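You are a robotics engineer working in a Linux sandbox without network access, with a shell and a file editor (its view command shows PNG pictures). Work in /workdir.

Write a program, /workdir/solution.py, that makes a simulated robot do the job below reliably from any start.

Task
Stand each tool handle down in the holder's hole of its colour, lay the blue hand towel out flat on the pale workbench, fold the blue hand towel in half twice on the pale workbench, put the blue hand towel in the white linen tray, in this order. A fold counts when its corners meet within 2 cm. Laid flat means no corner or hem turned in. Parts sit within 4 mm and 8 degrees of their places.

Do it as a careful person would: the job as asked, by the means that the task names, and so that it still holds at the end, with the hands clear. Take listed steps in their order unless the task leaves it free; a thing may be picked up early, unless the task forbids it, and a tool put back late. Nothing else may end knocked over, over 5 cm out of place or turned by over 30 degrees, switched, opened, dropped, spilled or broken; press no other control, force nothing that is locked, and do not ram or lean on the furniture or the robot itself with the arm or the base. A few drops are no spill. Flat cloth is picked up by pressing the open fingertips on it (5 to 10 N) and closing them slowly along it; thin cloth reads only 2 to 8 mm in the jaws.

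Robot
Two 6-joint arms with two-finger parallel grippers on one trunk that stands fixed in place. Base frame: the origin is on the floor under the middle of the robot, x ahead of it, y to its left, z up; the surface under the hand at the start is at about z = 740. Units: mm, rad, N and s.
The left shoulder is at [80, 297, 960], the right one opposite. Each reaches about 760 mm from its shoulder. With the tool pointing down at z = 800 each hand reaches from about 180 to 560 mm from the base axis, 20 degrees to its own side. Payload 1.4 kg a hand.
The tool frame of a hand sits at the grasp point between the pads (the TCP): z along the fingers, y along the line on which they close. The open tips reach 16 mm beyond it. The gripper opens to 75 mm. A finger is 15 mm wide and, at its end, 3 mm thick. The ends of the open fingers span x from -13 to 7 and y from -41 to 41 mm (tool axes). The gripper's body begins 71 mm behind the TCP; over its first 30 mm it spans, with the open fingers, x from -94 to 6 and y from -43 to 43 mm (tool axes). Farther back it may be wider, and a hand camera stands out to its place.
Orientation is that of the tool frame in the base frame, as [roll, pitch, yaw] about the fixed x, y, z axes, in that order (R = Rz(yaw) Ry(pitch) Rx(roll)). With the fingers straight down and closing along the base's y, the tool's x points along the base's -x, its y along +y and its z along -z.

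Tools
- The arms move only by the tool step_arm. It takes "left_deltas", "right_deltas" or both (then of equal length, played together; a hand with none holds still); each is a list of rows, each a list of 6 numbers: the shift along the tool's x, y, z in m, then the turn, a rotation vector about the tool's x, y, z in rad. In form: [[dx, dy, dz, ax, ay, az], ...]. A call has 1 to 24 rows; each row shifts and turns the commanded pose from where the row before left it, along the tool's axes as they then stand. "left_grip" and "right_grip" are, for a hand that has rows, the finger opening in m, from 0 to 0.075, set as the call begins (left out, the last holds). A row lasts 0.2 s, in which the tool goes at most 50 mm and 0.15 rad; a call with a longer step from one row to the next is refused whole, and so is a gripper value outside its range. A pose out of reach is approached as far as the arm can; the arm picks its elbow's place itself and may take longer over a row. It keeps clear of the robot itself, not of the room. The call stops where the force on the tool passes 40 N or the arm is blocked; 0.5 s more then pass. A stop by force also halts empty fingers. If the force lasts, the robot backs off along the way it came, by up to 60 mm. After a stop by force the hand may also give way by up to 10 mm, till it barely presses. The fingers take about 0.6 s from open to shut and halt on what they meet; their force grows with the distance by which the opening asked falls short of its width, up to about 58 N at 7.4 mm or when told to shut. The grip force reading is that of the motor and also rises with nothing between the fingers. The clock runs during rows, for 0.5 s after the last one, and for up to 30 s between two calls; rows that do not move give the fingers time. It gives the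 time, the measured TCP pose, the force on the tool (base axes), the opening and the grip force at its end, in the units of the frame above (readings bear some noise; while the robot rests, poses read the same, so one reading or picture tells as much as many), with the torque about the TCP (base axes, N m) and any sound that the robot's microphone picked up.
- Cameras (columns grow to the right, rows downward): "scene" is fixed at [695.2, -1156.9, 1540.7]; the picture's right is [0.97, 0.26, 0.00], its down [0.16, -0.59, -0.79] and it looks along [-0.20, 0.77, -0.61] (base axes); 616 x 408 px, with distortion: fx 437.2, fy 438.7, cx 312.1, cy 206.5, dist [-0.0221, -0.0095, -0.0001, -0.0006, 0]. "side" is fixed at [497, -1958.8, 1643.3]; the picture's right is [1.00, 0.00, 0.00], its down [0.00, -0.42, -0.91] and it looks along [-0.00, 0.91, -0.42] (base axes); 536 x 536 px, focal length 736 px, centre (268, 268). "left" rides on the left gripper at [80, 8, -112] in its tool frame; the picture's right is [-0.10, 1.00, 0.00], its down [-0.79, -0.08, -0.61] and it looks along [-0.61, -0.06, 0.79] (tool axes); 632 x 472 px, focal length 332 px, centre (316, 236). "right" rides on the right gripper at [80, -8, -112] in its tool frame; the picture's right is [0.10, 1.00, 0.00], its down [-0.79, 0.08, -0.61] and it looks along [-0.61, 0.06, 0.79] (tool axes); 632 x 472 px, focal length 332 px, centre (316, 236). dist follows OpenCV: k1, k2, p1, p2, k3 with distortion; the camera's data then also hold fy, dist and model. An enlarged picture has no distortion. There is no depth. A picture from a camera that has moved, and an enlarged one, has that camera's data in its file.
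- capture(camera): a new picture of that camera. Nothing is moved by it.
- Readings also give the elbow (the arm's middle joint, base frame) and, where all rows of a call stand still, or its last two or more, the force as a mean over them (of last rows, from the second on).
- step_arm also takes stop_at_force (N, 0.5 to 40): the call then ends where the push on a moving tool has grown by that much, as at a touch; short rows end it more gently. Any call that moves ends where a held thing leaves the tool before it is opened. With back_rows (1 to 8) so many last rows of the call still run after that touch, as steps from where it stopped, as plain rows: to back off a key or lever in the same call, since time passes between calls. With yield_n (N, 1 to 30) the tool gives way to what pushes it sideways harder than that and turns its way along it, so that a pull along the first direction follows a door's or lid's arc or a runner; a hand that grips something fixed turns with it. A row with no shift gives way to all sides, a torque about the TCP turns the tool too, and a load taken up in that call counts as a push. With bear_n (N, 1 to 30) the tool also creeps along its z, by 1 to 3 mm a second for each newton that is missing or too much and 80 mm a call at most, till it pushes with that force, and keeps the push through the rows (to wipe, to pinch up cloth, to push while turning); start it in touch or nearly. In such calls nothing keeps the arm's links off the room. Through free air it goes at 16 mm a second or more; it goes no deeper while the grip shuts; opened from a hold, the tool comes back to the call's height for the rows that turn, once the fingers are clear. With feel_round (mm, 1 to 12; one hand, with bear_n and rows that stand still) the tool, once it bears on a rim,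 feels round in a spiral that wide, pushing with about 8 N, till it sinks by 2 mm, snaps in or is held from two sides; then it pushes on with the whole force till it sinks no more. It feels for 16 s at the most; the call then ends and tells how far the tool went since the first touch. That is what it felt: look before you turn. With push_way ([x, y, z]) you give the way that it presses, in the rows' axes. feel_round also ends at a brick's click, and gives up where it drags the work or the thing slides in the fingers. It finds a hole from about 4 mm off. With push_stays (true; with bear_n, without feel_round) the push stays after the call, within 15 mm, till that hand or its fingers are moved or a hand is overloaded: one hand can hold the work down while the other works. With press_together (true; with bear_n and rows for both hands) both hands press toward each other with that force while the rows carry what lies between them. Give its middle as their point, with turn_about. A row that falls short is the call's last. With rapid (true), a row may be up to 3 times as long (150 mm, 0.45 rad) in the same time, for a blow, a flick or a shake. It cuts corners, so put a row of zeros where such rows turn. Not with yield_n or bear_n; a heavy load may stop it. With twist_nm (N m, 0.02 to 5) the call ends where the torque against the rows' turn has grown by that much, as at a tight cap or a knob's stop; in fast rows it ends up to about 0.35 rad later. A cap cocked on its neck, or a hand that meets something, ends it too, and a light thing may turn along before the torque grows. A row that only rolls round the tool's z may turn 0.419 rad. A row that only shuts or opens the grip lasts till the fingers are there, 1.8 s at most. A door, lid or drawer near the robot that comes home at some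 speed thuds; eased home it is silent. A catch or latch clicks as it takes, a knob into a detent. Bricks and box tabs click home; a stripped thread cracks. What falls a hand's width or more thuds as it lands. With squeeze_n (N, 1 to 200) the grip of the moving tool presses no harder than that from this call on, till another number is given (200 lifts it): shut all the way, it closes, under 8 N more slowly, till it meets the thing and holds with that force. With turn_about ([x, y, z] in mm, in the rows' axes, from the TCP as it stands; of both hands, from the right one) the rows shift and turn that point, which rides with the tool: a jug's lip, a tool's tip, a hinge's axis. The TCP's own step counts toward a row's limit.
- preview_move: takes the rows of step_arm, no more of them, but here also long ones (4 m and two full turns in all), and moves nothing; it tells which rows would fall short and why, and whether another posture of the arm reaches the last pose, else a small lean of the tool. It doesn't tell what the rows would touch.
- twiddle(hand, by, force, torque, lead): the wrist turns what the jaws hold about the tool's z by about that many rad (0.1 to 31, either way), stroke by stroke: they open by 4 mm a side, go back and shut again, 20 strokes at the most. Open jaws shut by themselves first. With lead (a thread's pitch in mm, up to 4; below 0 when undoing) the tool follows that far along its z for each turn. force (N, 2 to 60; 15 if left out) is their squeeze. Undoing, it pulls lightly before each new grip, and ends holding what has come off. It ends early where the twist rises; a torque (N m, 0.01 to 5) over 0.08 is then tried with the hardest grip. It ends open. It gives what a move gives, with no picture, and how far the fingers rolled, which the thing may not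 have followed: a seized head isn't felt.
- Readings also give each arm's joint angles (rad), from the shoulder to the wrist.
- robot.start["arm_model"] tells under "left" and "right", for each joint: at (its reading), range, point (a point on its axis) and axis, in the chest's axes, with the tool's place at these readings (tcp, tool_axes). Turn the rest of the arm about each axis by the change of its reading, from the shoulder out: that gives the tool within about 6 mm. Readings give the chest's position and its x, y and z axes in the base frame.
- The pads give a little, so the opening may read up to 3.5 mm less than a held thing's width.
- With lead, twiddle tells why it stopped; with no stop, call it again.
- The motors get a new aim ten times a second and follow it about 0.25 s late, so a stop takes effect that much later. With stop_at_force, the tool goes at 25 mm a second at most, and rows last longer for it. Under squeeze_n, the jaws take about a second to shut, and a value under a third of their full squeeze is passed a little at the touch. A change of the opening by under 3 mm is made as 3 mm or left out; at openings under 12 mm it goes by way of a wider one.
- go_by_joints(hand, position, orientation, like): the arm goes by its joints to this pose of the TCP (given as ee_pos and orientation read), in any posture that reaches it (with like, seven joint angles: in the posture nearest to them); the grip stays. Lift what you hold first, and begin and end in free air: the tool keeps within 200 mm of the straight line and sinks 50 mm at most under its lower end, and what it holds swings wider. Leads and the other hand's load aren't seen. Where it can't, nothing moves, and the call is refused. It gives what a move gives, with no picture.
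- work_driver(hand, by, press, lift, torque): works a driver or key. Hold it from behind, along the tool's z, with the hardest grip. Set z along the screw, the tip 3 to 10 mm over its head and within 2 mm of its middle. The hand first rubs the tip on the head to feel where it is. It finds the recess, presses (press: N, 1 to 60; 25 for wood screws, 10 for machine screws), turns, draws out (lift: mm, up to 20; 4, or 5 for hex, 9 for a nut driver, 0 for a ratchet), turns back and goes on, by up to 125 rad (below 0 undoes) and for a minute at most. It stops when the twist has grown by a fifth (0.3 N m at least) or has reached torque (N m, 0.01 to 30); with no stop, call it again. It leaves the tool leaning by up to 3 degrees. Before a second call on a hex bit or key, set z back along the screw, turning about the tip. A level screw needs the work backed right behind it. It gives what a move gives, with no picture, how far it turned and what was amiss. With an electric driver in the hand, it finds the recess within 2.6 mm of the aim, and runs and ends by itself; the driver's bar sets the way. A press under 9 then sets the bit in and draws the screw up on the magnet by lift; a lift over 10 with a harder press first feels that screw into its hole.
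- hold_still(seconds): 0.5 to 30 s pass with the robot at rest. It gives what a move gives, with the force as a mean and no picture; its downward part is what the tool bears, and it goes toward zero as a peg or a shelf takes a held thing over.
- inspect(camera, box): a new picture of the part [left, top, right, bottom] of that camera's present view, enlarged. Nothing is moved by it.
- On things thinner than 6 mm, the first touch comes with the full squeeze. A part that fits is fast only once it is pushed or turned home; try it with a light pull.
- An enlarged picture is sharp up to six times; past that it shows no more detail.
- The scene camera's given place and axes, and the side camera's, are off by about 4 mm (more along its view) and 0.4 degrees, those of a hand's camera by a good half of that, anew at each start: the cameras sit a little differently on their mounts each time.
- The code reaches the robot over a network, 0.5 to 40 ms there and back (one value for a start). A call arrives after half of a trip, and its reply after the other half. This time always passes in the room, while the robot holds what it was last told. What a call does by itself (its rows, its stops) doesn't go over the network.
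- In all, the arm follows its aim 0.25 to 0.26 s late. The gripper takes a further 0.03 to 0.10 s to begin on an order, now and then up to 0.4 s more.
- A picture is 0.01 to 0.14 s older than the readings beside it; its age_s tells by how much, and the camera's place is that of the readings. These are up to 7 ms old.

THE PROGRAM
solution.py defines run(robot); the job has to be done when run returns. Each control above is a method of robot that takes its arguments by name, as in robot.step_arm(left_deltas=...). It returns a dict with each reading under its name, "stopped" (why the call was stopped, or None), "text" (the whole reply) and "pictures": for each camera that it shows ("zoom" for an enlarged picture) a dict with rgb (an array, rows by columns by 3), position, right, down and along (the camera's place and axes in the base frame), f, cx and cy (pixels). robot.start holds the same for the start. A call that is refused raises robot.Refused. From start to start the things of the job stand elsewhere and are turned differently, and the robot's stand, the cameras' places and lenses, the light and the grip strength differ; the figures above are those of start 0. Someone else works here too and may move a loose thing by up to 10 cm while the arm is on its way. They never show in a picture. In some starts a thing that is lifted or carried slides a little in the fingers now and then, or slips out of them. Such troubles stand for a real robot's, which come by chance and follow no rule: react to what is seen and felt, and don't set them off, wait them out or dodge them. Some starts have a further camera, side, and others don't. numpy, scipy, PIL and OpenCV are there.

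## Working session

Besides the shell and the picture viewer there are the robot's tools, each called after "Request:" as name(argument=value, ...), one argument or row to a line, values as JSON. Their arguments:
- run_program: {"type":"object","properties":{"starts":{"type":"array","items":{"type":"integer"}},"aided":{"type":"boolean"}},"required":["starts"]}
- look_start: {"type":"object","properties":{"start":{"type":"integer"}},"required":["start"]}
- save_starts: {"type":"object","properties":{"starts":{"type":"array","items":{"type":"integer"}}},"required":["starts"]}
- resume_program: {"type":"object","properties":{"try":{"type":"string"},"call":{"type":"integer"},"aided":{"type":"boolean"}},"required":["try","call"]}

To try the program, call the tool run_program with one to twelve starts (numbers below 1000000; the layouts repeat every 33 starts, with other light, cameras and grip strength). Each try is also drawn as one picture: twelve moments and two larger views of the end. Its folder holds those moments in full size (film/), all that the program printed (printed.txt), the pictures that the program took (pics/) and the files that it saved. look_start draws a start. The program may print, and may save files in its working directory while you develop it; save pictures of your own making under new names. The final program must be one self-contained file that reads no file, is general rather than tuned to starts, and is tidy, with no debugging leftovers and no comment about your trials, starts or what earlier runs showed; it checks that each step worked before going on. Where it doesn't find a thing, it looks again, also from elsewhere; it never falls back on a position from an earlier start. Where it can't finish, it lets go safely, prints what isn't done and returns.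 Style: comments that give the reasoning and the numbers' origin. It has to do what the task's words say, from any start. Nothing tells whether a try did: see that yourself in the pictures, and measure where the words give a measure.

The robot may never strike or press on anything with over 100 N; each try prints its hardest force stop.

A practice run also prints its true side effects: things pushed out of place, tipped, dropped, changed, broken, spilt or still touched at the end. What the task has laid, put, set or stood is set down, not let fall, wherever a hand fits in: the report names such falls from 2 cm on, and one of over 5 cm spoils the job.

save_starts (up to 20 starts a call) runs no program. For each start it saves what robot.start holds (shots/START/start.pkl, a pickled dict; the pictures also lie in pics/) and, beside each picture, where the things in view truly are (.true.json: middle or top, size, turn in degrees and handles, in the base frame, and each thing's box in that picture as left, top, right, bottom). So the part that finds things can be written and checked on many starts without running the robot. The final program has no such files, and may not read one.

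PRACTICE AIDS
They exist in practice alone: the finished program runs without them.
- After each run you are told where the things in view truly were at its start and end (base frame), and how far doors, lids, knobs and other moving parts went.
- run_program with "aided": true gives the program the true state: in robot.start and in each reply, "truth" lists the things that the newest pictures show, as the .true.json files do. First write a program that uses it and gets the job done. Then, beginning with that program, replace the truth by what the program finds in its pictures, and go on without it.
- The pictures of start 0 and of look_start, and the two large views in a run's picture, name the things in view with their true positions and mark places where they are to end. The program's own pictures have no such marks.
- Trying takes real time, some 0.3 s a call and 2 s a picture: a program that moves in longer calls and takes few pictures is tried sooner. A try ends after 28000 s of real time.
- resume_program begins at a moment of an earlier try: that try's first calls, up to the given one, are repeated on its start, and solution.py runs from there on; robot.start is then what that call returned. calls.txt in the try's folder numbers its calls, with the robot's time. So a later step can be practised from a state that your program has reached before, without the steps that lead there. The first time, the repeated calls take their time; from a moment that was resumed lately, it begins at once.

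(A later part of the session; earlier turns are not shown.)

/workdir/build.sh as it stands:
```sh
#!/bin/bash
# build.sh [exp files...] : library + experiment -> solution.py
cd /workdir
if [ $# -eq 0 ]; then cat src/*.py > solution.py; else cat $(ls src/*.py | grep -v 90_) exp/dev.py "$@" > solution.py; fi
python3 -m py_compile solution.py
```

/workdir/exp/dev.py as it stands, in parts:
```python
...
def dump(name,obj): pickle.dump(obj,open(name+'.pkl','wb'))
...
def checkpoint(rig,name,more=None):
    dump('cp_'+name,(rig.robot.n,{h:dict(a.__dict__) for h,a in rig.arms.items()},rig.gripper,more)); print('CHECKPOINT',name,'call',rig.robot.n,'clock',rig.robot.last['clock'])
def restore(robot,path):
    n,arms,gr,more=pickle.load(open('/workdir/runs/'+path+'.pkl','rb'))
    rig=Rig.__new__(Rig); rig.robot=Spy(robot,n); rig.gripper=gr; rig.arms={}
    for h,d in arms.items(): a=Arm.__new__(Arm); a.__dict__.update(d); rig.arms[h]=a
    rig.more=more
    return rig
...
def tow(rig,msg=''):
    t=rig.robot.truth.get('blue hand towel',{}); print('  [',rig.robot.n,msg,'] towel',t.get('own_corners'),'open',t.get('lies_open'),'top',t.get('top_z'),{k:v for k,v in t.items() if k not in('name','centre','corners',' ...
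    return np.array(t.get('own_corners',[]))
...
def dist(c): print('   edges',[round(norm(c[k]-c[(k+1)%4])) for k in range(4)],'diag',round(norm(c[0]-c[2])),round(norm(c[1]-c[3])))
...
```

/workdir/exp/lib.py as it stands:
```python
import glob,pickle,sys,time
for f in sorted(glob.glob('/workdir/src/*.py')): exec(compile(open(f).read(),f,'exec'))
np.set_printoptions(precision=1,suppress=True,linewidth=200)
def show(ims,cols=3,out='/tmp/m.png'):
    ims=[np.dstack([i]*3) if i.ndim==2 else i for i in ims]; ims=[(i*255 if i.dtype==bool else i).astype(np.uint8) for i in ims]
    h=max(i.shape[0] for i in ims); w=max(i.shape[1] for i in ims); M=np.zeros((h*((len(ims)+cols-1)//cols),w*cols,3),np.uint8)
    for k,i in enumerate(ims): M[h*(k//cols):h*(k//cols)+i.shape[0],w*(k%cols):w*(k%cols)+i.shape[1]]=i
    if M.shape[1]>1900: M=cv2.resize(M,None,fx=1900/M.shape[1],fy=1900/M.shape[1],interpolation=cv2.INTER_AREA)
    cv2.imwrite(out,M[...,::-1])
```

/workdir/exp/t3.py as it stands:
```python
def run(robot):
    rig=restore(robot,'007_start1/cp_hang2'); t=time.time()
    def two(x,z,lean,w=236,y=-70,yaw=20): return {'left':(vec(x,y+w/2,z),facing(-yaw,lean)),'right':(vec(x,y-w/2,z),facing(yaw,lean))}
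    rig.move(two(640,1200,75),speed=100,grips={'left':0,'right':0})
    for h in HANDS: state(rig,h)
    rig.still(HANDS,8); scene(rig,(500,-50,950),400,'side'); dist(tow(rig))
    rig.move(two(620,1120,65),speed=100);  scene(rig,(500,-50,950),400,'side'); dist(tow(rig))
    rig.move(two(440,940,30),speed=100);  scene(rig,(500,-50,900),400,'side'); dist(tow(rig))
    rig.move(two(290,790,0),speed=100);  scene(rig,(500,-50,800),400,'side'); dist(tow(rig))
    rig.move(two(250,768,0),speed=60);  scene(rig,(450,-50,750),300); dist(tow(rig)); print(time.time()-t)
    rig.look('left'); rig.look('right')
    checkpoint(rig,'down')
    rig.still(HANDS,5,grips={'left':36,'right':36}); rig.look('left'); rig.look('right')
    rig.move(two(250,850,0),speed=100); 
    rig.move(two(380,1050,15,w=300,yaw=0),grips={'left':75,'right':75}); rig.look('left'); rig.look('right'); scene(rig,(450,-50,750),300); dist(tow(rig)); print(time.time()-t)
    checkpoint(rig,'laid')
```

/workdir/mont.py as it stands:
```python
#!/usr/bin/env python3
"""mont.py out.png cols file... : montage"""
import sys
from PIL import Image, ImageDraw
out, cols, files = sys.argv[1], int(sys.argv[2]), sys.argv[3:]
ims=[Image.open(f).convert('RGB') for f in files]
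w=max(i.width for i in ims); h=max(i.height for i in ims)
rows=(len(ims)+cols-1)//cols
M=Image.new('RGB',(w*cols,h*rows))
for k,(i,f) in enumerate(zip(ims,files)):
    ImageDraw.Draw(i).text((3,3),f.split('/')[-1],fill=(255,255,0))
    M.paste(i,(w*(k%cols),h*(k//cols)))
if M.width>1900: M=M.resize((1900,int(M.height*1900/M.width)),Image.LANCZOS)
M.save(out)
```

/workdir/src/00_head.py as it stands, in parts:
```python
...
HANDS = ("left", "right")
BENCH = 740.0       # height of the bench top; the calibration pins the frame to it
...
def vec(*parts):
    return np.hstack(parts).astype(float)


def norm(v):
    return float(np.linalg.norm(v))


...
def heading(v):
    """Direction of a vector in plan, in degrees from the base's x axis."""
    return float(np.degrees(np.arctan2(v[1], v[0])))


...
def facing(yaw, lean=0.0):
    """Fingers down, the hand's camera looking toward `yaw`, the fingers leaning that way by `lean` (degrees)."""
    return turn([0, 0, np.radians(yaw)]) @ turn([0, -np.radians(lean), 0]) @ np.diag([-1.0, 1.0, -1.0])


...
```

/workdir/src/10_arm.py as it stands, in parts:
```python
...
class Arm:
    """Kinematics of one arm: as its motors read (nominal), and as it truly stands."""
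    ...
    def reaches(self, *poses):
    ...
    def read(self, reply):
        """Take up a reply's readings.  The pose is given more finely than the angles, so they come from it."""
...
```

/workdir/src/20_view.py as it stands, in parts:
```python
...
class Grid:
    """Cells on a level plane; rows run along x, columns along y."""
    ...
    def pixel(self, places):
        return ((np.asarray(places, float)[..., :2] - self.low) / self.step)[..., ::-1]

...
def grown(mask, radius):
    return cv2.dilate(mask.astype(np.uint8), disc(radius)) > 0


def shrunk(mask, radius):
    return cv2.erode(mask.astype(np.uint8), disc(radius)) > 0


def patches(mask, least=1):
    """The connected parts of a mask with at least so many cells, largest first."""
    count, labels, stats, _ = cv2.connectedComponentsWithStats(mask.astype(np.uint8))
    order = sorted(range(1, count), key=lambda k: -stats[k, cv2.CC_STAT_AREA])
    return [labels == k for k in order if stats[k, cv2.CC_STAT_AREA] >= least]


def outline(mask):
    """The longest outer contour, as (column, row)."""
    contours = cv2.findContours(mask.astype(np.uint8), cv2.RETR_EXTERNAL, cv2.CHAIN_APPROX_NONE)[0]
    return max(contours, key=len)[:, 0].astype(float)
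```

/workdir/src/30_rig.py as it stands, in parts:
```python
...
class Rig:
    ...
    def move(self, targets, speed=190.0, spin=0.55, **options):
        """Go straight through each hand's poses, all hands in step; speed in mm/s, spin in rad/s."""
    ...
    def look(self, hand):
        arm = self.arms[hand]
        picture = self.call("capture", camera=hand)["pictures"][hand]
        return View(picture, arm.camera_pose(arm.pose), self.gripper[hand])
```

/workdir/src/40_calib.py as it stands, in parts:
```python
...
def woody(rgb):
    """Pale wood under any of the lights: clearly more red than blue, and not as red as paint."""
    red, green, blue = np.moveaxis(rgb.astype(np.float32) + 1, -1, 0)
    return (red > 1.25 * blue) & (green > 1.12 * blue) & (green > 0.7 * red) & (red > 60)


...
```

```bash
cd /workdir; cat > /tmp/a.py <<'E'
exec(open('/workdir/exp/lib.py').read())
st=pickle.load(open('shots/1/start.pkl','rb'))
a=Arm('left',st)
print(a.points,a.axes,np.degrees(a.limits),a.home, np.degrees(a.zero))
for z in (760,900,1050,1200):
  for lean in (0,15,30,45,60,75,90):
    out=[]
    for y in (300,150,50,-50,-150,-250):
        ok=[x for x in range(150,850,10) if a.reaches((vec(x,y,z),facing(heading(vec(x-60,y-300)),lean)))]
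        out.append(f'{y}:{ok[0]}-{ok[-1]}' if ok else f'{y}:none')
    print(z,lean,out)
E
python3 /tmp/a.py
```

```text
[[  60.1  300.   919.1]
 [  79.6  295.8  960. ]
 [ 114.6  288.2 1221.6]
 [ 360.1  235.1 1244. ]
 [ 399.1  226.7 1170.1]
 [ 360.7  235.3 1134.7]] [[ 0.   0.  -1. ]
 [ 0.2  1.   0. ]
 [ 0.2  1.   0. ]
 [ 0.2  1.   0. ]
 [ 1.  -0.2  0. ]
 [-0.  -0.   1. ]] [[-148.  173.]
 [ -88.  118.]
 [   2.  175.]
 [ -88.   88.]
 [   2.  178.]
 [-118.  118.]] (array([ 317.5,  236.2, 1003.4]), array([[-1.,  0.,  0.],
       [ 0.,  1.,  0.],
       [-0.,  0., -1.]])) [12.2  7.8 90.9 81.1 90.4 12. ]
760 0 ['300:150-540', '150:150-520', '50:150-470', '-50:150-390', '-150:150-240', '-250:none']
760 15 ['300:200-610', '150:150-590', '50:150-550', '-50:150-480', '-150:150-370', '-250:none']
760 30 ['300:260-670', '150:200-650', '50:150-620', '-50:150-560', '-150:150-470', '-250:150-330']
760 45 ['300:330-730', '150:280-710', '50:150-680', '-50:150-630', '-150:150-550', '-250:150-440']
760 60 ['300:390-770', '150:360-760', '50:280-730', '-50:150-680', '-150:150-610', '-250:150-520']
760 75 ['300:540-800', '150:520-780', '50:470-760', '-50:390-710', '-150:230-650', '-250:150-560']
760 90 ['300:670-800', '150:650-790', '50:610-760', '-50:550-720', '-150:460-650', '-250:310-560']
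900 0 ['300:150-500', '150:150-470', '50:150-420', '-50:150-330', '-150:none', '-250:none']
900 15 ['300:150-570', '150:150-550', '50:150-510', '-50:150-440', '-150:150-310', '-250:none']
900 30 ['300:150-640', '150:150-620', '50:150-590', '-50:150-530', '-150:150-430', '-250:150-260']
900 45 ['300:190-710', '150:150-690', '50:150-660', '-50:150-610', '-150:150-530', '-250:150-410']
900 60 ['300:290-760', '150:170-750', '50:150-720', '-50:150-670', '-150:150-600', '-250:150-500']
900 75 ['300:400-810', '150:360-790', '50:280-760', '-50:150-720', '-150:150-660', '-250:150-570']
900 90 ['300:560-830', '150:540-810', '50:490-790', '-50:420-740', '-150:270-680', '-250:150-600']
1050 0 ['300:none', '150:none', '50:none', '-50:none', '-150:none', '-250:none']
1050 15 ['300:220-450', '150:150-420', '50:150-360', '-50:150-230', '-150:none', '-250:none']
1050 30 ['300:160-560', '150:150-540', '50:150-490', '-50:150-420', '-150:150-280', '-250:none']
1050 45 ['300:150-640', '150:150-620', '50:150-580', '-50:150-520', '-150:150-420', '-250:150-240']
1050 60 ['300:150-710', '150:150-690', '50:150-660', '-50:150-610', '-150:150-530', '-250:150-410']
1050 75 ['300:230-770', '150:150-750', '50:150-730', '-50:150-680', '-150:150-610', '-250:150-510']
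1050 90 ['300:290-810', '150:230-800', '50:150-770', '-50:150-720', '-150:150-660', '-250:150-570']
1200 0 ['300:none', '150:none', '50:none', '-50:none', '-150:none', '-250:none']
1200 15 ['300:none', '150:none', '50:none', '-50:none', '-150:none', '-250:none']
1200 30 ['300:none', '150:none', '50:none', '-50:none', '-150:none', '-250:none']
1200 45 ['300:260-480', '150:190-450', '50:150-390', '-50:150-290', '-150:none', '-250:none']
1200 60 ['300:160-580', '150:150-560', '50:150-520', '-50:150-450', '-150:150-330', '-250:none']
1200 75 ['300:150-680', '150:150-660', '50:150-620', '-50:150-570', '-150:150-480', '-250:150-340']
1200 90 ['300:150-740', '150:150-730', '50:150-700', '-50:150-650', '-150:150-580', '-250:150-470']
```

```bash
cd /workdir; sed -i 's/two(640,1200,75)/two(630,1200,85)/; s/two(620,1120,65)/two(620,1120,75)/; s/two(440,940,30)/two(440,940,35)/' exp/t3.py; ./build.sh exp/t3.py
```

```text
(no output)
```

Request:
resume_program(
  try="007_start1",
  call=46,
  aided=true,
)

```text
start 1: the program crashed; ended at 81 s after 19 calls; force stops 0; side effects: none; picture: runs/009_start1/film.png
truly, at the start (base frame, mm): clay tool holder middle [512.0, 290.0, 771.0], turned -90.0 degrees; red round brush middle [252.0, 295.0, 767.0], turned 135.0 degrees; blue flat brush middle [297.0, 296.0, 767.0], turned 135.0 degrees; green loop tool middle [342.0, 293.0, 767.0], turned 134.0 degrees; yellow ball tool middle [387.0, 295.0, 767.0], turned 139.0 degrees; black paddle tool middle [432.0, 294.0, 767.0], turned 137.0 degrees; blue hand towel middle [371.0, -108.0, 757.0], its own corners [[438.0, -85.0, 741.0], [466.0, -171.0, 789.0], [339.0, -223.0, 741.0], [176.0, -31.0, 734.0]], 35% lying open; pale workbench top [532.0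, -100.0, 740.0], turned -90.0 degrees; kit tray top [396.0, -505.0, 744.0], turned -87.0 degrees; tool rest middle [342.0, 324.0, 757.0], turned -90.0 degrees; tool board middle [387.0, 290.0, 744.0], turned -90.0 degrees
truly, at the end (base frame, mm): clay tool holder middle [512.0, 290.0, 771.0], turned -90.0 degrees; red round brush middle [252.0, 295.0, 767.0], turned 135.0 degrees; blue flat brush middle [297.0, 296.0, 767.0], turned 135.0 degrees; green loop tool middle [342.0, 293.0, 767.0], turned 134.0 degrees; yellow ball tool middle [387.0, 295.0, 767.0], turned 139.0 degrees; black paddle tool middle [432.0, 294.0, 767.0], turned 137.0 degrees; blue hand towel middle [427.0, -70.0, 744.0], its own corners [[610.0, 42.0, 741.0], [658.0, -211.0, 741.0], [197.0, -192.0, 741.0], [229.0, 48.0, 741.0]], 86% lying open; pale workbench top [532.0, -100.0, 740.0], turned -90.0 degrees; kit tray top [396.0, -505.0, 744.0], turned -87.0 degrees; tool board middle [387.0, 290.0, 744.0], turned -90.0 degrees; tool rest middle [342.0, 324.0, 757.0], turned -90.0 degrees; white linen tray middle [396.0, -505.0, 755.0], turned -87.0 degrees
  [ 47  ] left [ 627.3   40.8 1199.7] F [-6.9  2.4 -5.9] open 1.9 51.3 lag [-6.2  5.4  5.3 -8.8  7.5  4. ] []
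  [ 47  ] right [ 630.  -183.8 1199.1] F [-6.3  0.1 -3.5] open 2.9 10.5 lag [-6.3  5.6 -2.2 -8.8  7.5  1.1] []
  [ 50  ] towel [[651.0, 16.0, 793.0], [696.0, -228.0, 838.0], [617.0, -192.0, 1163.0], [646.0, 16.0, 1163.0]] open 0.08 top 1223.0 {}
   edges [252, 336, 210, 370] diag 426 409
  [ 52  ] towel [[646.0, 16.0, 741.0], [695.0, -226.0, 759.0], [603.0, -188.0, 1089.0], [638.0, 23.0, 1083.0]] open 0.09 top 1145.0 {}
   edges [248, 345, 214, 342] diag 406 413
  [ 54  ] towel [[637.0, 3.0, 741.0], [688.0, -213.0, 741.0], [407.0, -189.0, 924.0], [433.0, 29.0, 897.0]] open 0.45 top 950.0 {}
   edges [222, 336, 221, 258] diag 351 385
  [ 56  ] towel [[625.0, 29.0, 741.0], [680.0, -208.0, 741.0], [251.0, -188.0, 797.0], [255.0, 44.0, 753.0]] open 0.77 top 797.0 {}
   edges [243, 433, 236, 370] diag 436 494
  [ 59  ] towel [[610.0, 42.0, 741.0], [658.0, -211.0, 741.0], [215.0, -189.0, 775.0], [231.0, 46.0, 741.0]] open 0.82 top 778.0 {}
   edges [258, 445, 238, 379] diag 459 498
61.38063645362854
CHECKPOINT down call 61 clock 77.5
Traceback (most recent call last):
  File "solution.py", line 588, in run
    rig.move(two(380,1050,15,w=300,yaw=0),grips={'left':75,'right':75}); rig.look('left'); rig.look('right'); scene(rig,(450,-50,750),300); dist(tow(rig)); print(time.time()-t)
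    ~~~~~~~~^^^^^^^^^^^^^^^^^^^^^^^^^^^^^^^^^^^^^^^^^^^^^^^^^^^^^^^^^^^
  File "solution.py", line 364, in move
    return self.follow(paths, **options)
           ~~~~~~~~~~~^^^^^^^^^^^^^^^^^^
  File "solution.py", line 325, in follow
    tracks = {hand: [self.arms[hand].command] + self.arms[hand].commands(path) for hand, path in paths.items()}
                                                ~~~~~~~~~~~~~~~~~~~~~~~~^^^^^^
  File "solution.py", line 201, in commands
    ahead = self.solve(pose, q)
  File "solution.py", line 173, in solve
    raise OutOfReach(f"the {self.hand} hand can't reach {np.round(pose[0])}")
<run_path>.OutOfReach: the left hand can't reach [ 380.   80. 1050.]
```

```bash
cd /workdir; python3 mont.py /tmp/m.png 3 $(ls runs/009_start1/pics/*.png | tail -9) $(ls runs/009_start1/film/* | tail -2); ls runs/009_start1/film
```

```text
00_63s.png
01_63s.png
02_70s.png
03_70s.png
04_70s.png
05_76s.png
06_76s.png
07_78s.png
08_78s.png
09_78s.png
10_81s.png
11_81s.png
```

View /tmp/m.png

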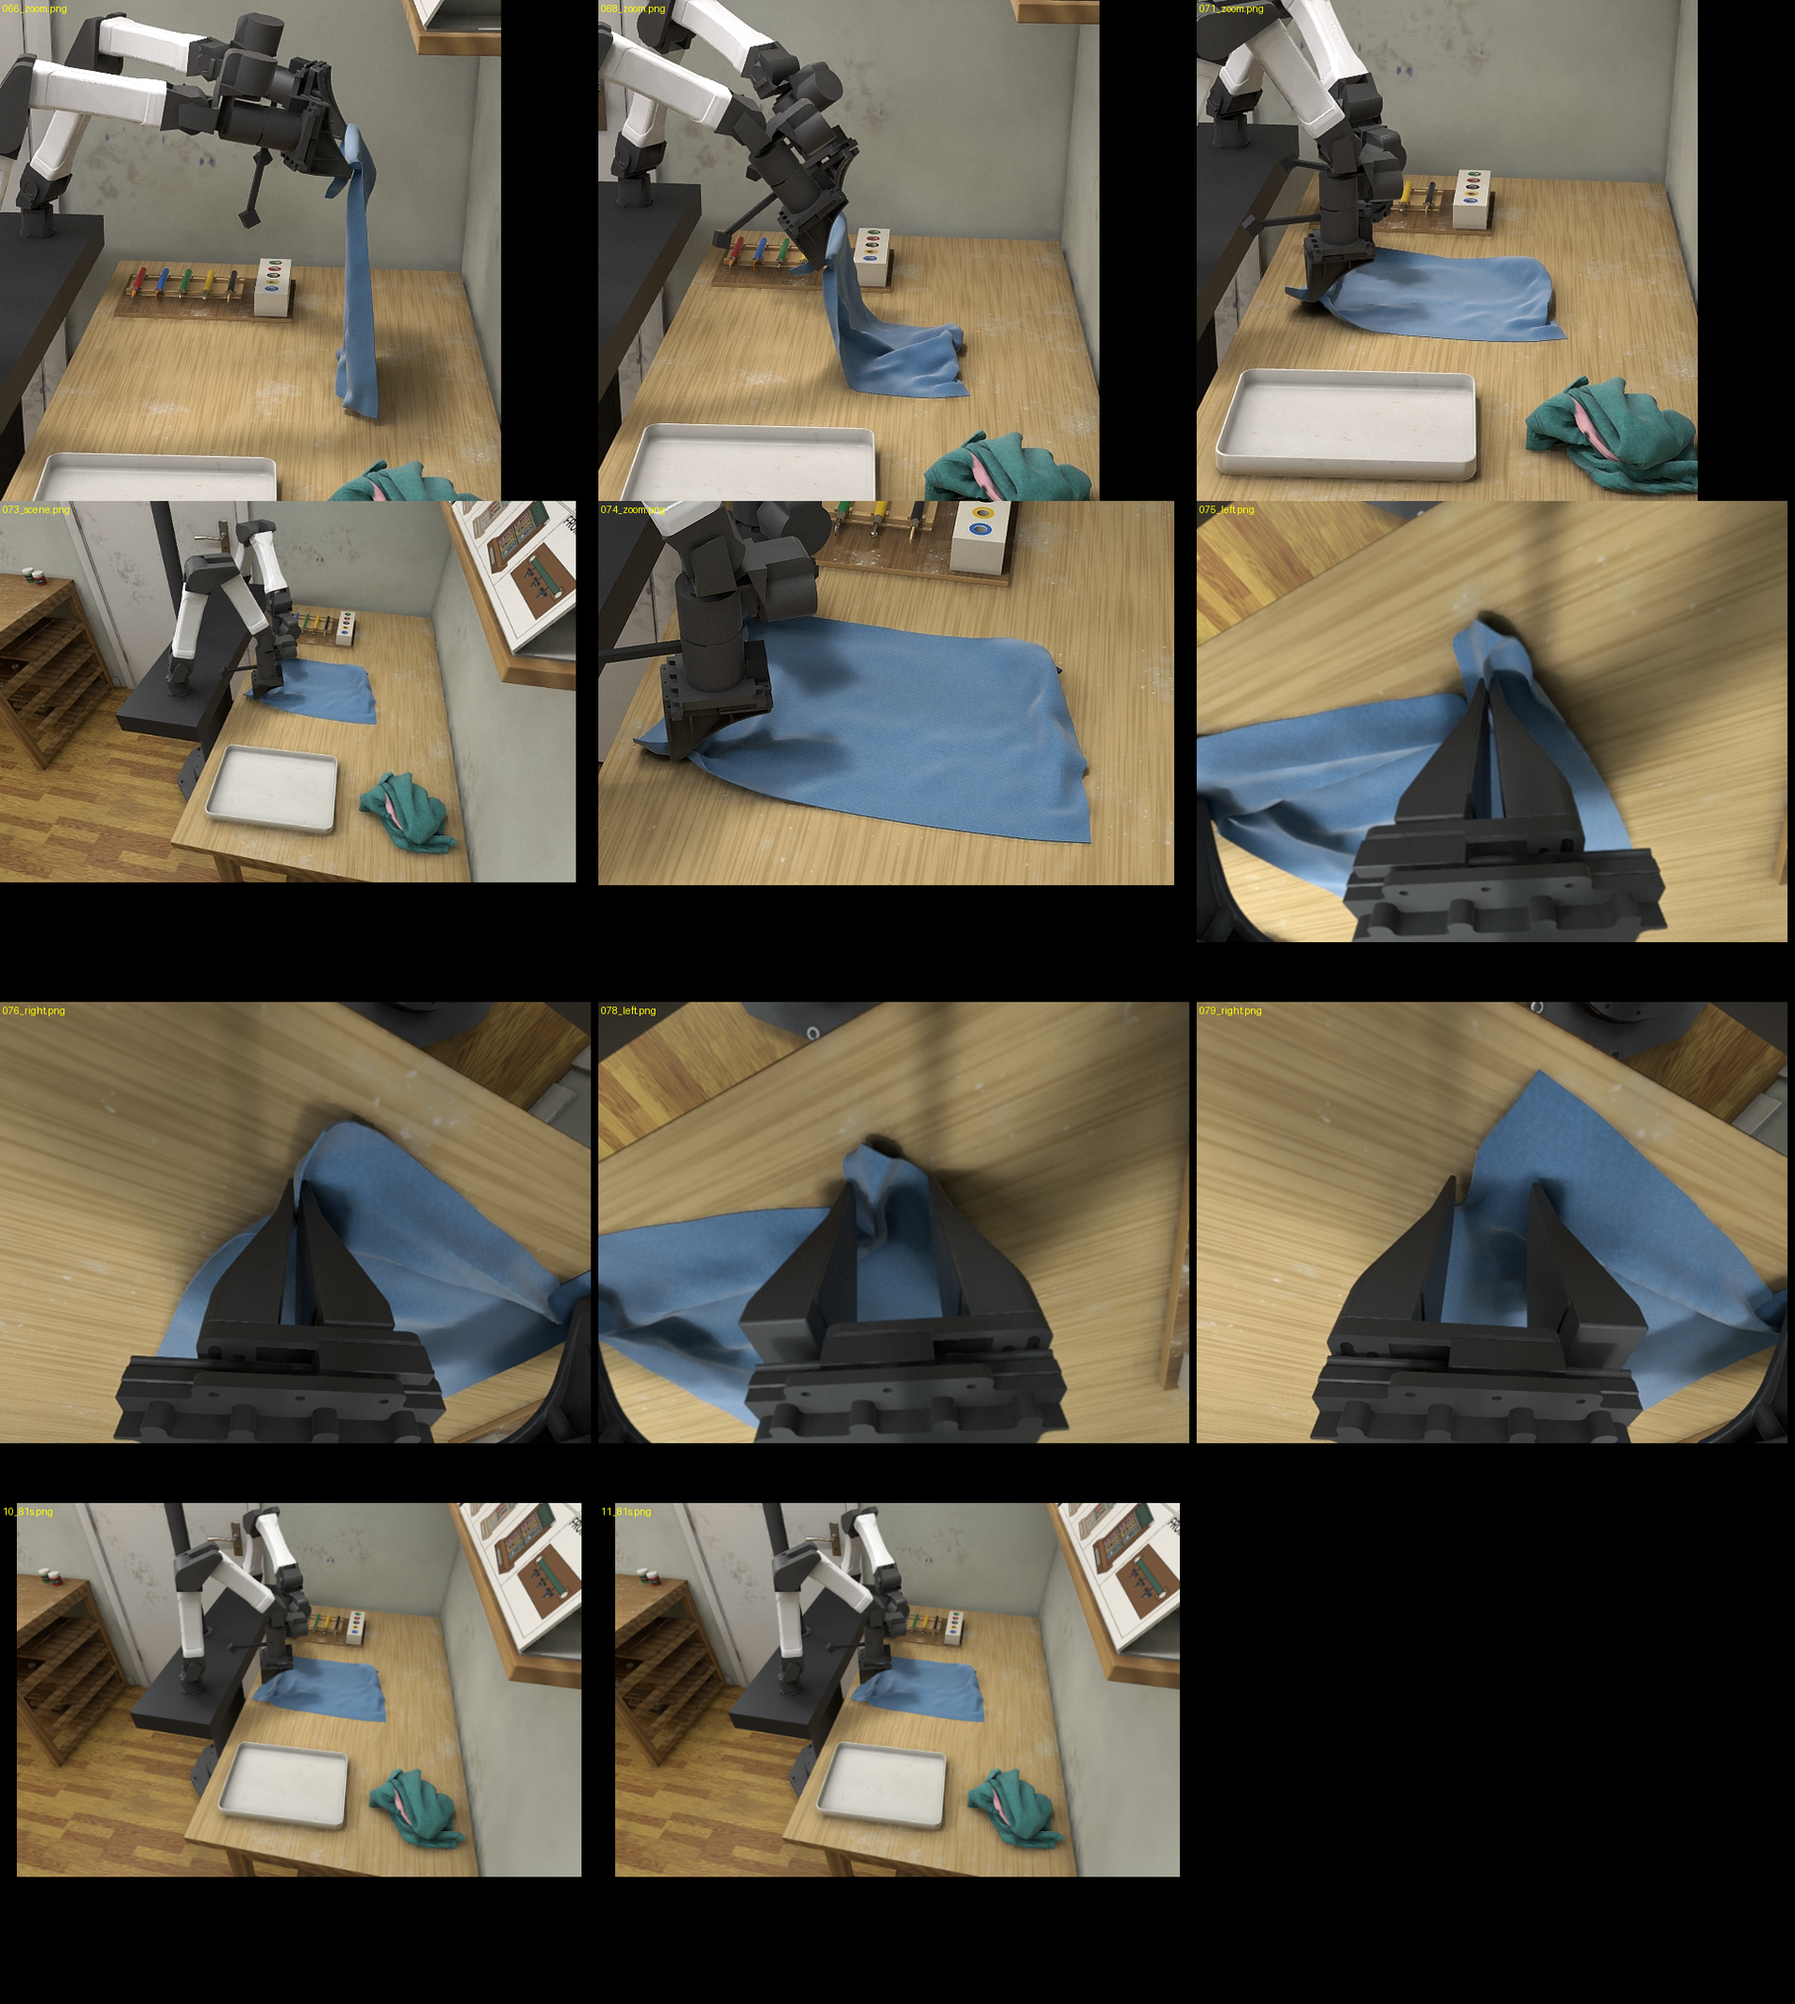

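```bash
cd /workdir; cat > /tmp/a.py <<'E'
exec(open('/workdir/exp/lib.py').read())
import json
np.set_printoptions(precision=2)
for s in range(33):
    st=pickle.load(open(f'shots/{s}/start.pkl','rb'))
    T={t['name']:t for t in json.load(open(f'shots/{s}/pics/000_scene.true.json'))['things']}
    out=[]
    for cam in ('right','left'):
        p=st['pictures'][cam]; rgb=cv2.blur(p['rgb'][...,:3],(3,3)).astype(float)+4
        br=np.log(rgb[...,2]/rgb[...,0]); bg=np.log(rgb[...,2]/rgb[...,1])
        w=woody(p['rgb']); blue=(br>0.25)&(bg>0.1)&(rgb.max(2)>60); blue=shrunk(blue,3)
        grip=np.zeros_like(w); grip[-90:,250:380]=True
        white=shrunk((rgb.min(2)>0.8*np.percentile(rgb[...,0][w],70))&(np.abs(br)<.25),3)
        f=lambda a,m,q:np.percentile(a[m],q) if m.sum()>50 else np.zeros(len(q))
        out+=[cam[0],'wood',f(br,w,[50]),'blue br',f(br,blue,[1,50]),'bg',f(bg,blue,[1,50]),'white',f(br,white,[50,99]),'grip',f(br,grip,[50,99])]
    print(s,*out[:11],'|',*out[11:14])
E
python3 /tmp/a.py
```

```text
0 r wood [-0.48] blue br [0.34 0.63] bg [0.18 0.29] white [-0.02 -0.01] grip [0.   0.05] | l wood [-0.5]
1 r wood [-0.49] blue br [0.33 0.61] bg [0.15 0.25] white [-0.08 -0.03] grip [0.   0.05] | l wood [-0.47]
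2 r wood [-0.55] blue br [0.32 0.53] bg [0.12 0.19] white [-0.08 -0.05] grip [-0.09 -0.03] | l wood [-0.54]
3 r wood [-0.52] blue br [0.32 0.58] bg [0.14 0.24] white [-0.06 -0.04] grip [-0.02  0.03] | l wood [-0.52]
4 r wood [-0.55] blue br [0.29 0.51] bg [0.15 0.23] white [-0.15  0.  ] grip [-0.08 -0.05] | l wood [-0.58]
5 r wood [-0.53] blue br [0.32 0.57] bg [0.16 0.25] white [-0.07 -0.06] grip [-0.03  0.  ] | l wood [-0.44]
6 r wood [-0.55] blue br [0.3  0.53] bg [0.12 0.2 ] white [-0.11 -0.09] grip [-0.06 -0.03] | l wood [-0.52]
7 r wood [-0.54] blue br [0.31 0.56] bg [0.15 0.24] white [-0.08 -0.07] grip [-0.05  0.  ] | l wood [-0.45]
8 r wood [-0.56] blue br [0.3  0.54] bg [0.14 0.22] white [-0.15 -0.13] grip [-0.07 -0.02] | l wood [-0.59]
9 r wood [-0.57] blue br [0.29 0.51] bg [0.14 0.21] white [-0.12 -0.1 ] grip [-0.1  -0.02] | l wood [-0.58]
10 r wood [-0.54] blue br [0.29 0.52] bg [0.15 0.23] white [-0.09 -0.07] grip [-0.07 -0.02] | l wood [-0.57]
11 r wood [-0.46] blue br [0.35 0.62] bg [0.13 0.23] white [-0.07 -0.06] grip [0.02 0.06] | l wood [-0.55]
12 r wood [-0.51] blue br [0.33 0.59] bg [0.16 0.25] white [-0.06 -0.04] grip [-0.03  0.02] | l wood [-0.47]
13 r wood [-0.6] blue br [0.29 0.48] bg [0.13 0.19] white [-0.1  -0.08] grip [-0.14 -0.09] | l wood [-0.57]
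14 r wood [-0.47] blue br [0.34 0.62] bg [0.18 0.29] white [-0.08 -0.07] grip [0.   0.05] | l wood [-0.39]
15 r wood [-0.63] blue br [0.31 0.45] bg [0.12 0.17] white [-0.18 -0.17] grip [-0.22 -0.11] | l wood [-0.55]
16 r wood [-0.57] blue br [0.3 0.5] bg [0.13 0.19] white [-0.18 -0.17] grip [-0.13 -0.06] | l wood [-0.52]
17 r wood [-0.52] blue br [0.32 0.57] bg [0.14 0.23] white [-0.06 -0.04] grip [-0.03  0.02] | l wood [-0.54]
18 r wood [-0.54] blue br [0.3  0.55] bg [0.13 0.22] white [-0.13 -0.08] grip [-0.06 -0.02] | l wood [-0.58]
19 r wood [-0.49] blue br [0.32 0.59] bg [0.17 0.27] white [-0.09 -0.03] grip [0.   0.06] | l wood [-0.54]
20 r wood [-0.44] blue br [0.37 0.65] bg [0.16 0.26] white [0.01 0.02] grip [0.06 0.12] | l wood [-0.47]
21 r wood [-0.5] blue br [0.33 0.61] bg [0.17 0.28] white [-0.1  -0.08] grip [-0.02  0.02] | l wood [-0.43]
22 r wood [-0.52] blue br [0.3  0.55] bg [0.15 0.24] white [-0.11 -0.04] grip [-0.05  0.  ] | l wood [-0.57]
23 r wood [-0.59] blue br [0.29 0.48] bg [0.16 0.22] white [-0.13 -0.12] grip [-0.15 -0.09] | l wood [-0.56]
24 r wood [-0.51] blue br [0.31 0.57] bg [0.16 0.26] white [-0.06 -0.05] grip [-0.06  0.  ] | l wood [-0.44]
25 r wood [-0.54] blue br [0.31 0.54] bg [0.13 0.22] white [-0.08 -0.05] grip [-0.06  0.  ] | l wood [-0.54]
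26 r wood [-0.48] blue br [0.31 0.59] bg [0.15 0.25] white [-0.1  -0.04] grip [-0.02  0.04] | l wood [-0.44]
27 r wood [-0.54] blue br [0.31 0.55] bg [0.14 0.23] white [-0.12 -0.08] grip [-0.04 -0.02] | l wood [-0.43]
28 r wood [-0.52] blue br [0.33 0.59] bg [0.15 0.25] white [-0.06 -0.04] grip [-0.03  0.02] | l wood [-0.44]
29 r wood [-0.51] blue br [0.3  0.56] bg [0.14 0.23] white [-0.07  0.  ] grip [-0.03  0.  ] | l wood [-0.59]
30 r wood [-0.5] blue br [0.32 0.59] bg [0.16 0.26] white [-0.05 -0.04] grip [-0.01  0.02] | l wood [-0.54]
31 r wood [-0.5] blue br [0.33 0.59] bg [0.15 0.25] white [-0.05 -0.04] grip [0.   0.06] | l wood [-0.53]
32 r wood [-0.52] blue br [0.31 0.57] bg [0.14 0.23] white [-0.12 -0.06] grip [-0.05  0.02] | l wood [-0.58]
```

```bash
cd /workdir; cat > src/60_towel_sight.py <<'E'


# ---------------------------------------------------------------- seeing the towel

CLOTH = BENCH + 2.0     # top of one layer of the towel
TABLE = Grid((120, -760), (860, 480), 1.0)


def bluish(rgb):
    """The towel has 1.6 times as much blue as red, wood 0.6 and white or grey things at most 1.1."""
    red, green, blue = np.moveaxis(cv2.GaussianBlur(rgb, (3, 3), 0).astype(np.float32) + 4, -1, 0)
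    return (blue > 1.22 * red) & (blue > 1.04 * green)


def blackish(rgb):
    """The robot's own dark grey."""
    return (rgb.max(axis=2) < 75) & (np.ptp(rgb, axis=2) < 12)


class Chart:
    """The bench from above, put together from several views."""

    def __init__(self, views, grid=TABLE, z=CLOTH):
        self.grid = grid
        self.rgb = np.zeros(grid.shape + (3,), np.uint8)
        best = np.full(grid.shape, np.inf, np.float32)
        blue, other = np.zeros(grid.shape, bool), np.zeros(grid.shape, bool)
        places = grid.places().astype(np.float32)
        for view in views:
            plan, seen = view.plan(grid, z)
            cloth = bluish(view.rgb)
            seen &= view.plan(grid, z, (grown(shrunk(blackish(view.rgb) & ~cloth, 2), 4) * 255).astype(np.uint8))[0] == 0
            height = view.position[2] - z
            slope = np.linalg.norm(places - view.position[:2].astype(np.float32), axis=2) / height
            seen &= slope < 1.9
            cloth = view.plan(grid, z, (cloth * 255).astype(np.uint8))[0] > 127
            # What stands up covers too much in a slanting view, never too little: one view of the bench decides.
            blue |= seen & cloth
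            other |= seen & ~cloth
            blur = height * (1 + slope ** 2)
            better = seen & (blur < best)
            self.rgb[better], best[better] = plan[better], blur[better]
        self.seen = blue | other
        self.blue = blue & ~other
E
cat >> exp/dev.py <<'E'
def restore2(robot,path,n):
    rig=restore(robot,path); rig.robot.n=n
    for a in rig.arms.values(): a.read(robot.start); a.command=a.q.copy()
    return rig
def survey0(rig,name,y=-70):
    views=[]
    for l,r in (((270,1000,5),(350,1020,20)),((430,1060,30),(330,940,-12))):
        rig.move({'left':(vec(l[0],y+135,l[1]),facing(-8,l[2])),'right':(vec(r[0],y-135,r[1]),facing(8,r[2]))},grips={'left':75,'right':75})
        views+=[rig.look(h) for h in HANDS]
    ch=Chart(views); im=ch.rgb.copy(); m=patches(ch.blue)[0]
    cv2.drawContours(im,[outline(m).astype(int)],-1,(255,255,0),1)
    c=tow(rig,name)
    if len(c):
        dist(c)
        for k,p in enumerate(c): u=tuple(map(int,TABLE.pixel(p))); cv2.circle(im,u,4,(255,0,0),1); cv2.putText(im,str(k+1),u,0,.5,(255,255,255))
    print('   area',m.sum()); cv2.imwrite(f'chart_{name}.png',im[:700,400:1000,::-1]); dump('views_'+name,views)
    return ch,c
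E
cat > exp/t4.py <<'E'
def run(robot):
    rig=restore2(robot,'009_start1/cp_down',65)
    survey0(rig,'a'); checkpoint(rig,'laid')
E
./build.sh exp/t4.py; tail -1 runs/009_start1/calls.txt
```

```text
65 81.1 s step_arm
```

Request:
resume_program(
  try="009_start1",
  call=65,
  aided=true,
)

```text
start 1: the program crashed; ended at 85 s after 6 calls; force stops 0; side effects: none; picture: runs/010_start1/film.png
truly, at the start (base frame, mm): clay tool holder middle [512.0, 290.0, 771.0], turned -90.0 degrees; red round brush middle [252.0, 295.0, 767.0], turned 135.0 degrees; blue flat brush middle [297.0, 296.0, 767.0], turned 135.0 degrees; green loop tool middle [342.0, 293.0, 767.0], turned 134.0 degrees; yellow ball tool middle [387.0, 295.0, 767.0], turned 139.0 degrees; black paddle tool middle [432.0, 294.0, 767.0], turned 137.0 degrees; blue hand towel middle [371.0, -108.0, 757.0], its own corners [[438.0, -85.0, 741.0], [466.0, -171.0, 789.0], [339.0, -223.0, 741.0], [176.0, -31.0, 734.0]], 35% lying open; pale workbench top [532.0, -100.0, 740.0], turned -90.0 degrees; kit tray top [396.0, -505.0, 744.0], turned -87.0 degrees; tool rest middle [342.0, 324.0, 757.0], turned -90.0 degrees; tool board middle [387.0, 290.0, 744.0], turned -90.0 degrees
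truly, at the end (base frame, mm): clay tool holder middle [512.0, 290.0, 771.0], turned -90.0 degrees; red round brush middle [252.0, 295.0, 767.0], turned 135.0 degrees; blue flat brush middle [297.0, 296.0, 767.0], turned 135.0 degrees; green loop tool middle [342.0, 293.0, 767.0], turned 134.0 degrees; yellow ball tool middle [387.0, 295.0, 767.0], turned 139.0 degrees; black paddle tool middle [432.0, 294.0, 767.0], turned 137.0 degrees; blue hand towel middle [427.0, -70.0, 744.0], its own corners [[610.0, 42.0, 741.0], [658.0, -211.0, 741.0], [197.0, -192.0, 741.0], [229.0, 48.0, 741.0]], 86% lying open; pale workbench top [532.0, -100.0, 740.0], turned -90.0 degrees; kit tray top [396.0, -505.0, 744.0], turned -87.0 degrees; white linen tray middle [396.0, -505.0, 755.0], turned -87.0 degrees; tool board middle [387.0, 290.0, 744.0], turned -90.0 degrees; tool rest middle [342.0, 324.0, 757.0], turned -90.0 degrees
  [ 71 a ] towel [[610.0, 42.0, 741.0], [658.0, -211.0, 741.0], [197.0, -192.0, 741.0], [229.0, 48.0, 741.0]] open 0.86 top 778.0 {}
   edges [258, 461, 242, 381] diag 475 501
   area 118436
Traceback (most recent call last):
  File "solution.py", line 637, in run
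    survey0(rig,'a'); checkpoint(rig,'laid')
    ~~~~~~~^^^^^^^^^
  File "solution.py", line 633, in survey0
    print('   area',m.sum()); cv2.imwrite(f'chart_{name}.png',im[:700,400:1000,::-1]); dump('views_'+name,views)
                                                                                       ~~~~^^^^^^^^^^^^^^^^^^^^^
  File "solution.py", line 573, in dump
    def dump(name,obj): pickle.dump(obj,open(name+'.pkl','wb'))
                        ~~~~~~~~~~~^^^^^^^^^^^^^^^^^^^^^^^^^^^^
_pickle.PicklingError: Can't pickle <class '<run_path>.View'>: import of module '<run_path>' failed
```

```bash
cd /workdir; sed -i "s/dump('views_'+name,views)/dump('views_'+name,[v.__dict__ for v in views])/" exp/dev.py; python3 mont.py /tmp/m.png 3 runs/010_start1/chart_a.png $(ls runs/010_start1/pics/*.png | tail -4)
```

```text
(no output)
```

View /tmp/m.png

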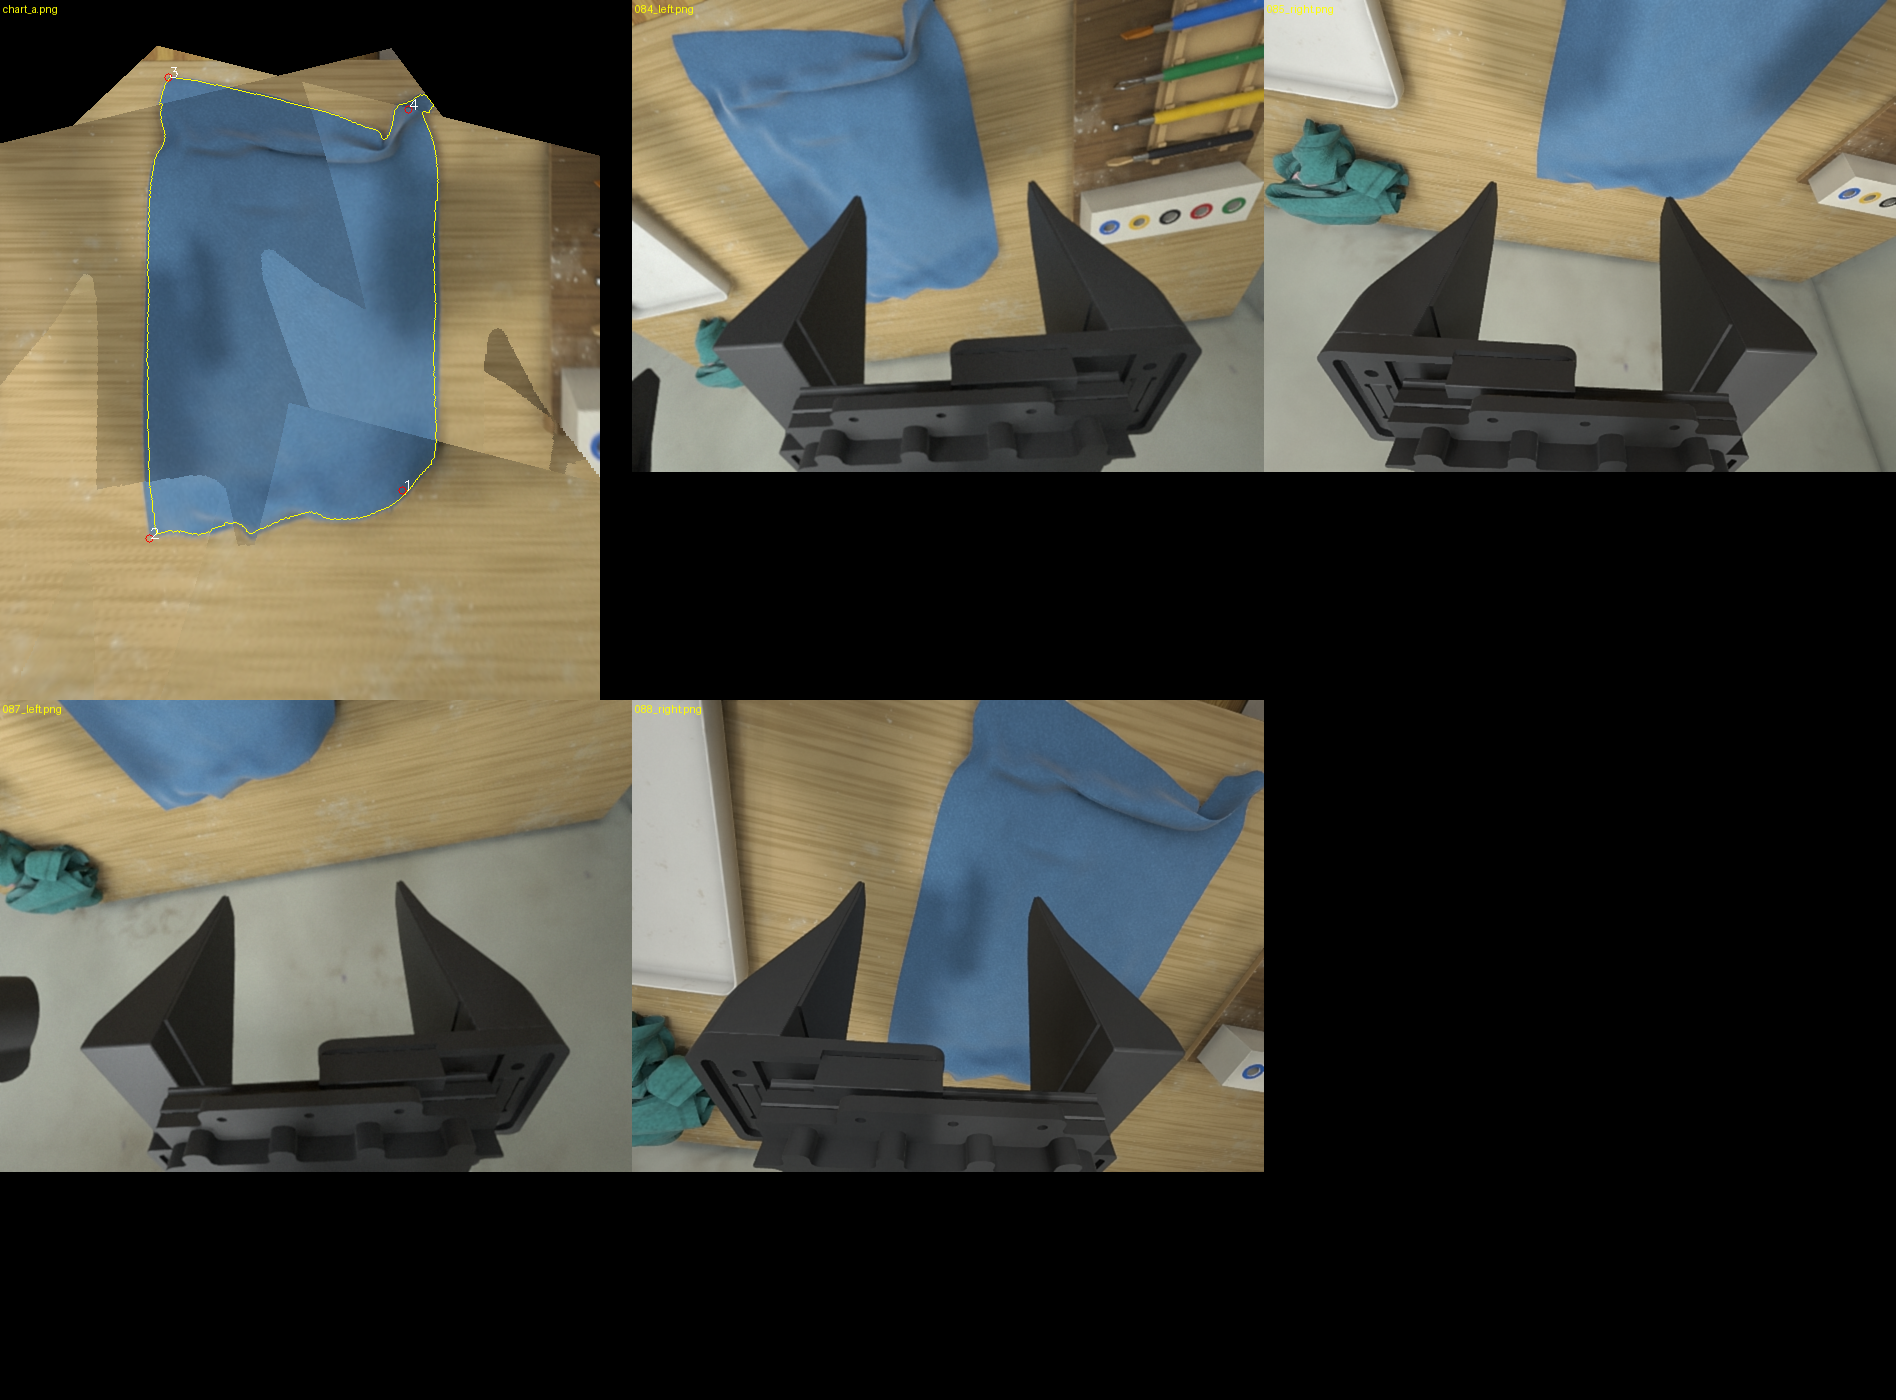

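```bash
cd /workdir; cat > exp/chain.py <<'E'
import numpy as np, cv2
def sim(way,L=465,n=24,mu=0.6,drag=0.3,lag=0.1,extra=1.0,dt=0.002,bend=0.02):
    """way: list of (x,z) per 0.2 s row, first = start (tip position)"""
    way=np.array(way,float); l=L/n
    P=np.array([way[0]+[0,-l*i] for i in range(n+1)]); V=np.zeros_like(P); h=way[0].copy(); out=[]
    T=0.2*(len(way)-1)+extra; ts=np.arange(len(way))*0.2
    w=np.ones(n+1); w[0]=0
    for k in range(int(T/dt)):
        t=k*dt; aim=np.array([np.interp(t,ts,way[:,i]) for i in range(2)]); h+=(aim-h)*dt/lag
        V[:,1]-=9810*dt; V*=1-drag*dt
        Q=P+V*dt; Q[0]=h
        pen=np.zeros(n+1)
        for it in range(12):
            for par in (0,1):
                a=np.arange(par,n,2); d=Q[a+1]-Q[a]; ln=np.linalg.norm(d,axis=1,keepdims=True); c=(ln-l)*d/ln/(w[a]+w[a+1])[:,None]
                Q[a]+=c*w[a,None]; Q[a+1]-=c*w[a+1,None]
            p=np.maximum(741-Q[:,1],0); p[0]=0; Q[:,1]+=p; pen+=p
        c=Q[:-2]+Q[2:]-2*Q[1:-1]; f=bend*c*0.05; Q[1:-1]+=2*f; Q[2:]-=f; Q[1:-2]-=f[1:]
        dx=Q[:,0]-P[:,0]; Q[:,0]-=np.clip(dx,-mu*pen,mu*pen)
        V=(Q-P)/dt; P=Q
        if k%int(0.1/dt)==0: out.append(P.copy())
    return out
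def draw(out):
    im=np.full((560,900,3),255,np.uint8)
    for i,P in enumerate(out):
        c=cv2.applyColorMap(np.array([[int(255*i/len(out))]],np.uint8),cv2.COLORMAP_JET)[0,0].tolist()
        cv2.polylines(im,[np.c_[P[:,0]-100,1280-P[:,1]].astype(np.int32)],False,c,1,cv2.LINE_AA)
    e=np.array([P[-1] for P in out]); k=np.argmax(e[:,1]<742.5)
    cv2.putText(im,f'touch t={k*.1:.1f} x={e[k,0]:.0f} max {e[:,0].max():.0f} end {e[-1,0]:.0f}',(10,20),0,.6,(0,0,0))
    return im
def rows(pts,v):
    out=[np.array(pts[0],float)]
    for p,vv in zip(pts[1:],v):
        a=out[-1]; n=vv
        out+=[a+(np.array(p)-a)*(i+1)/n for i in range(n)]
    return out
if __name__=='__main__':
    W=[rows([(510,1222),(650,1222),(650,1130),(270,745)],[3,2,12]),
       rows([(420,1222),(660,1222),(660,1080),(270,745)],[3,2,10]),
       rows([(420,1222),(660,1222),(680,1130),(620,950),(270,745)],[3,1,2,8]),
       rows([(360,1240),(660,1230),(680,1130),(620,950),(270,745)],[3,1,2,8])]
    ims=[draw(sim(w)) for w in W]
    cv2.imwrite('/tmp/m.png',np.vstack([np.hstack(ims[:2]),np.hstack(ims[2:])]))
E
time python3 exp/chain.py
```

```text
real	0m6.232s
user	0m6.127s
sys	0m0.064s
```

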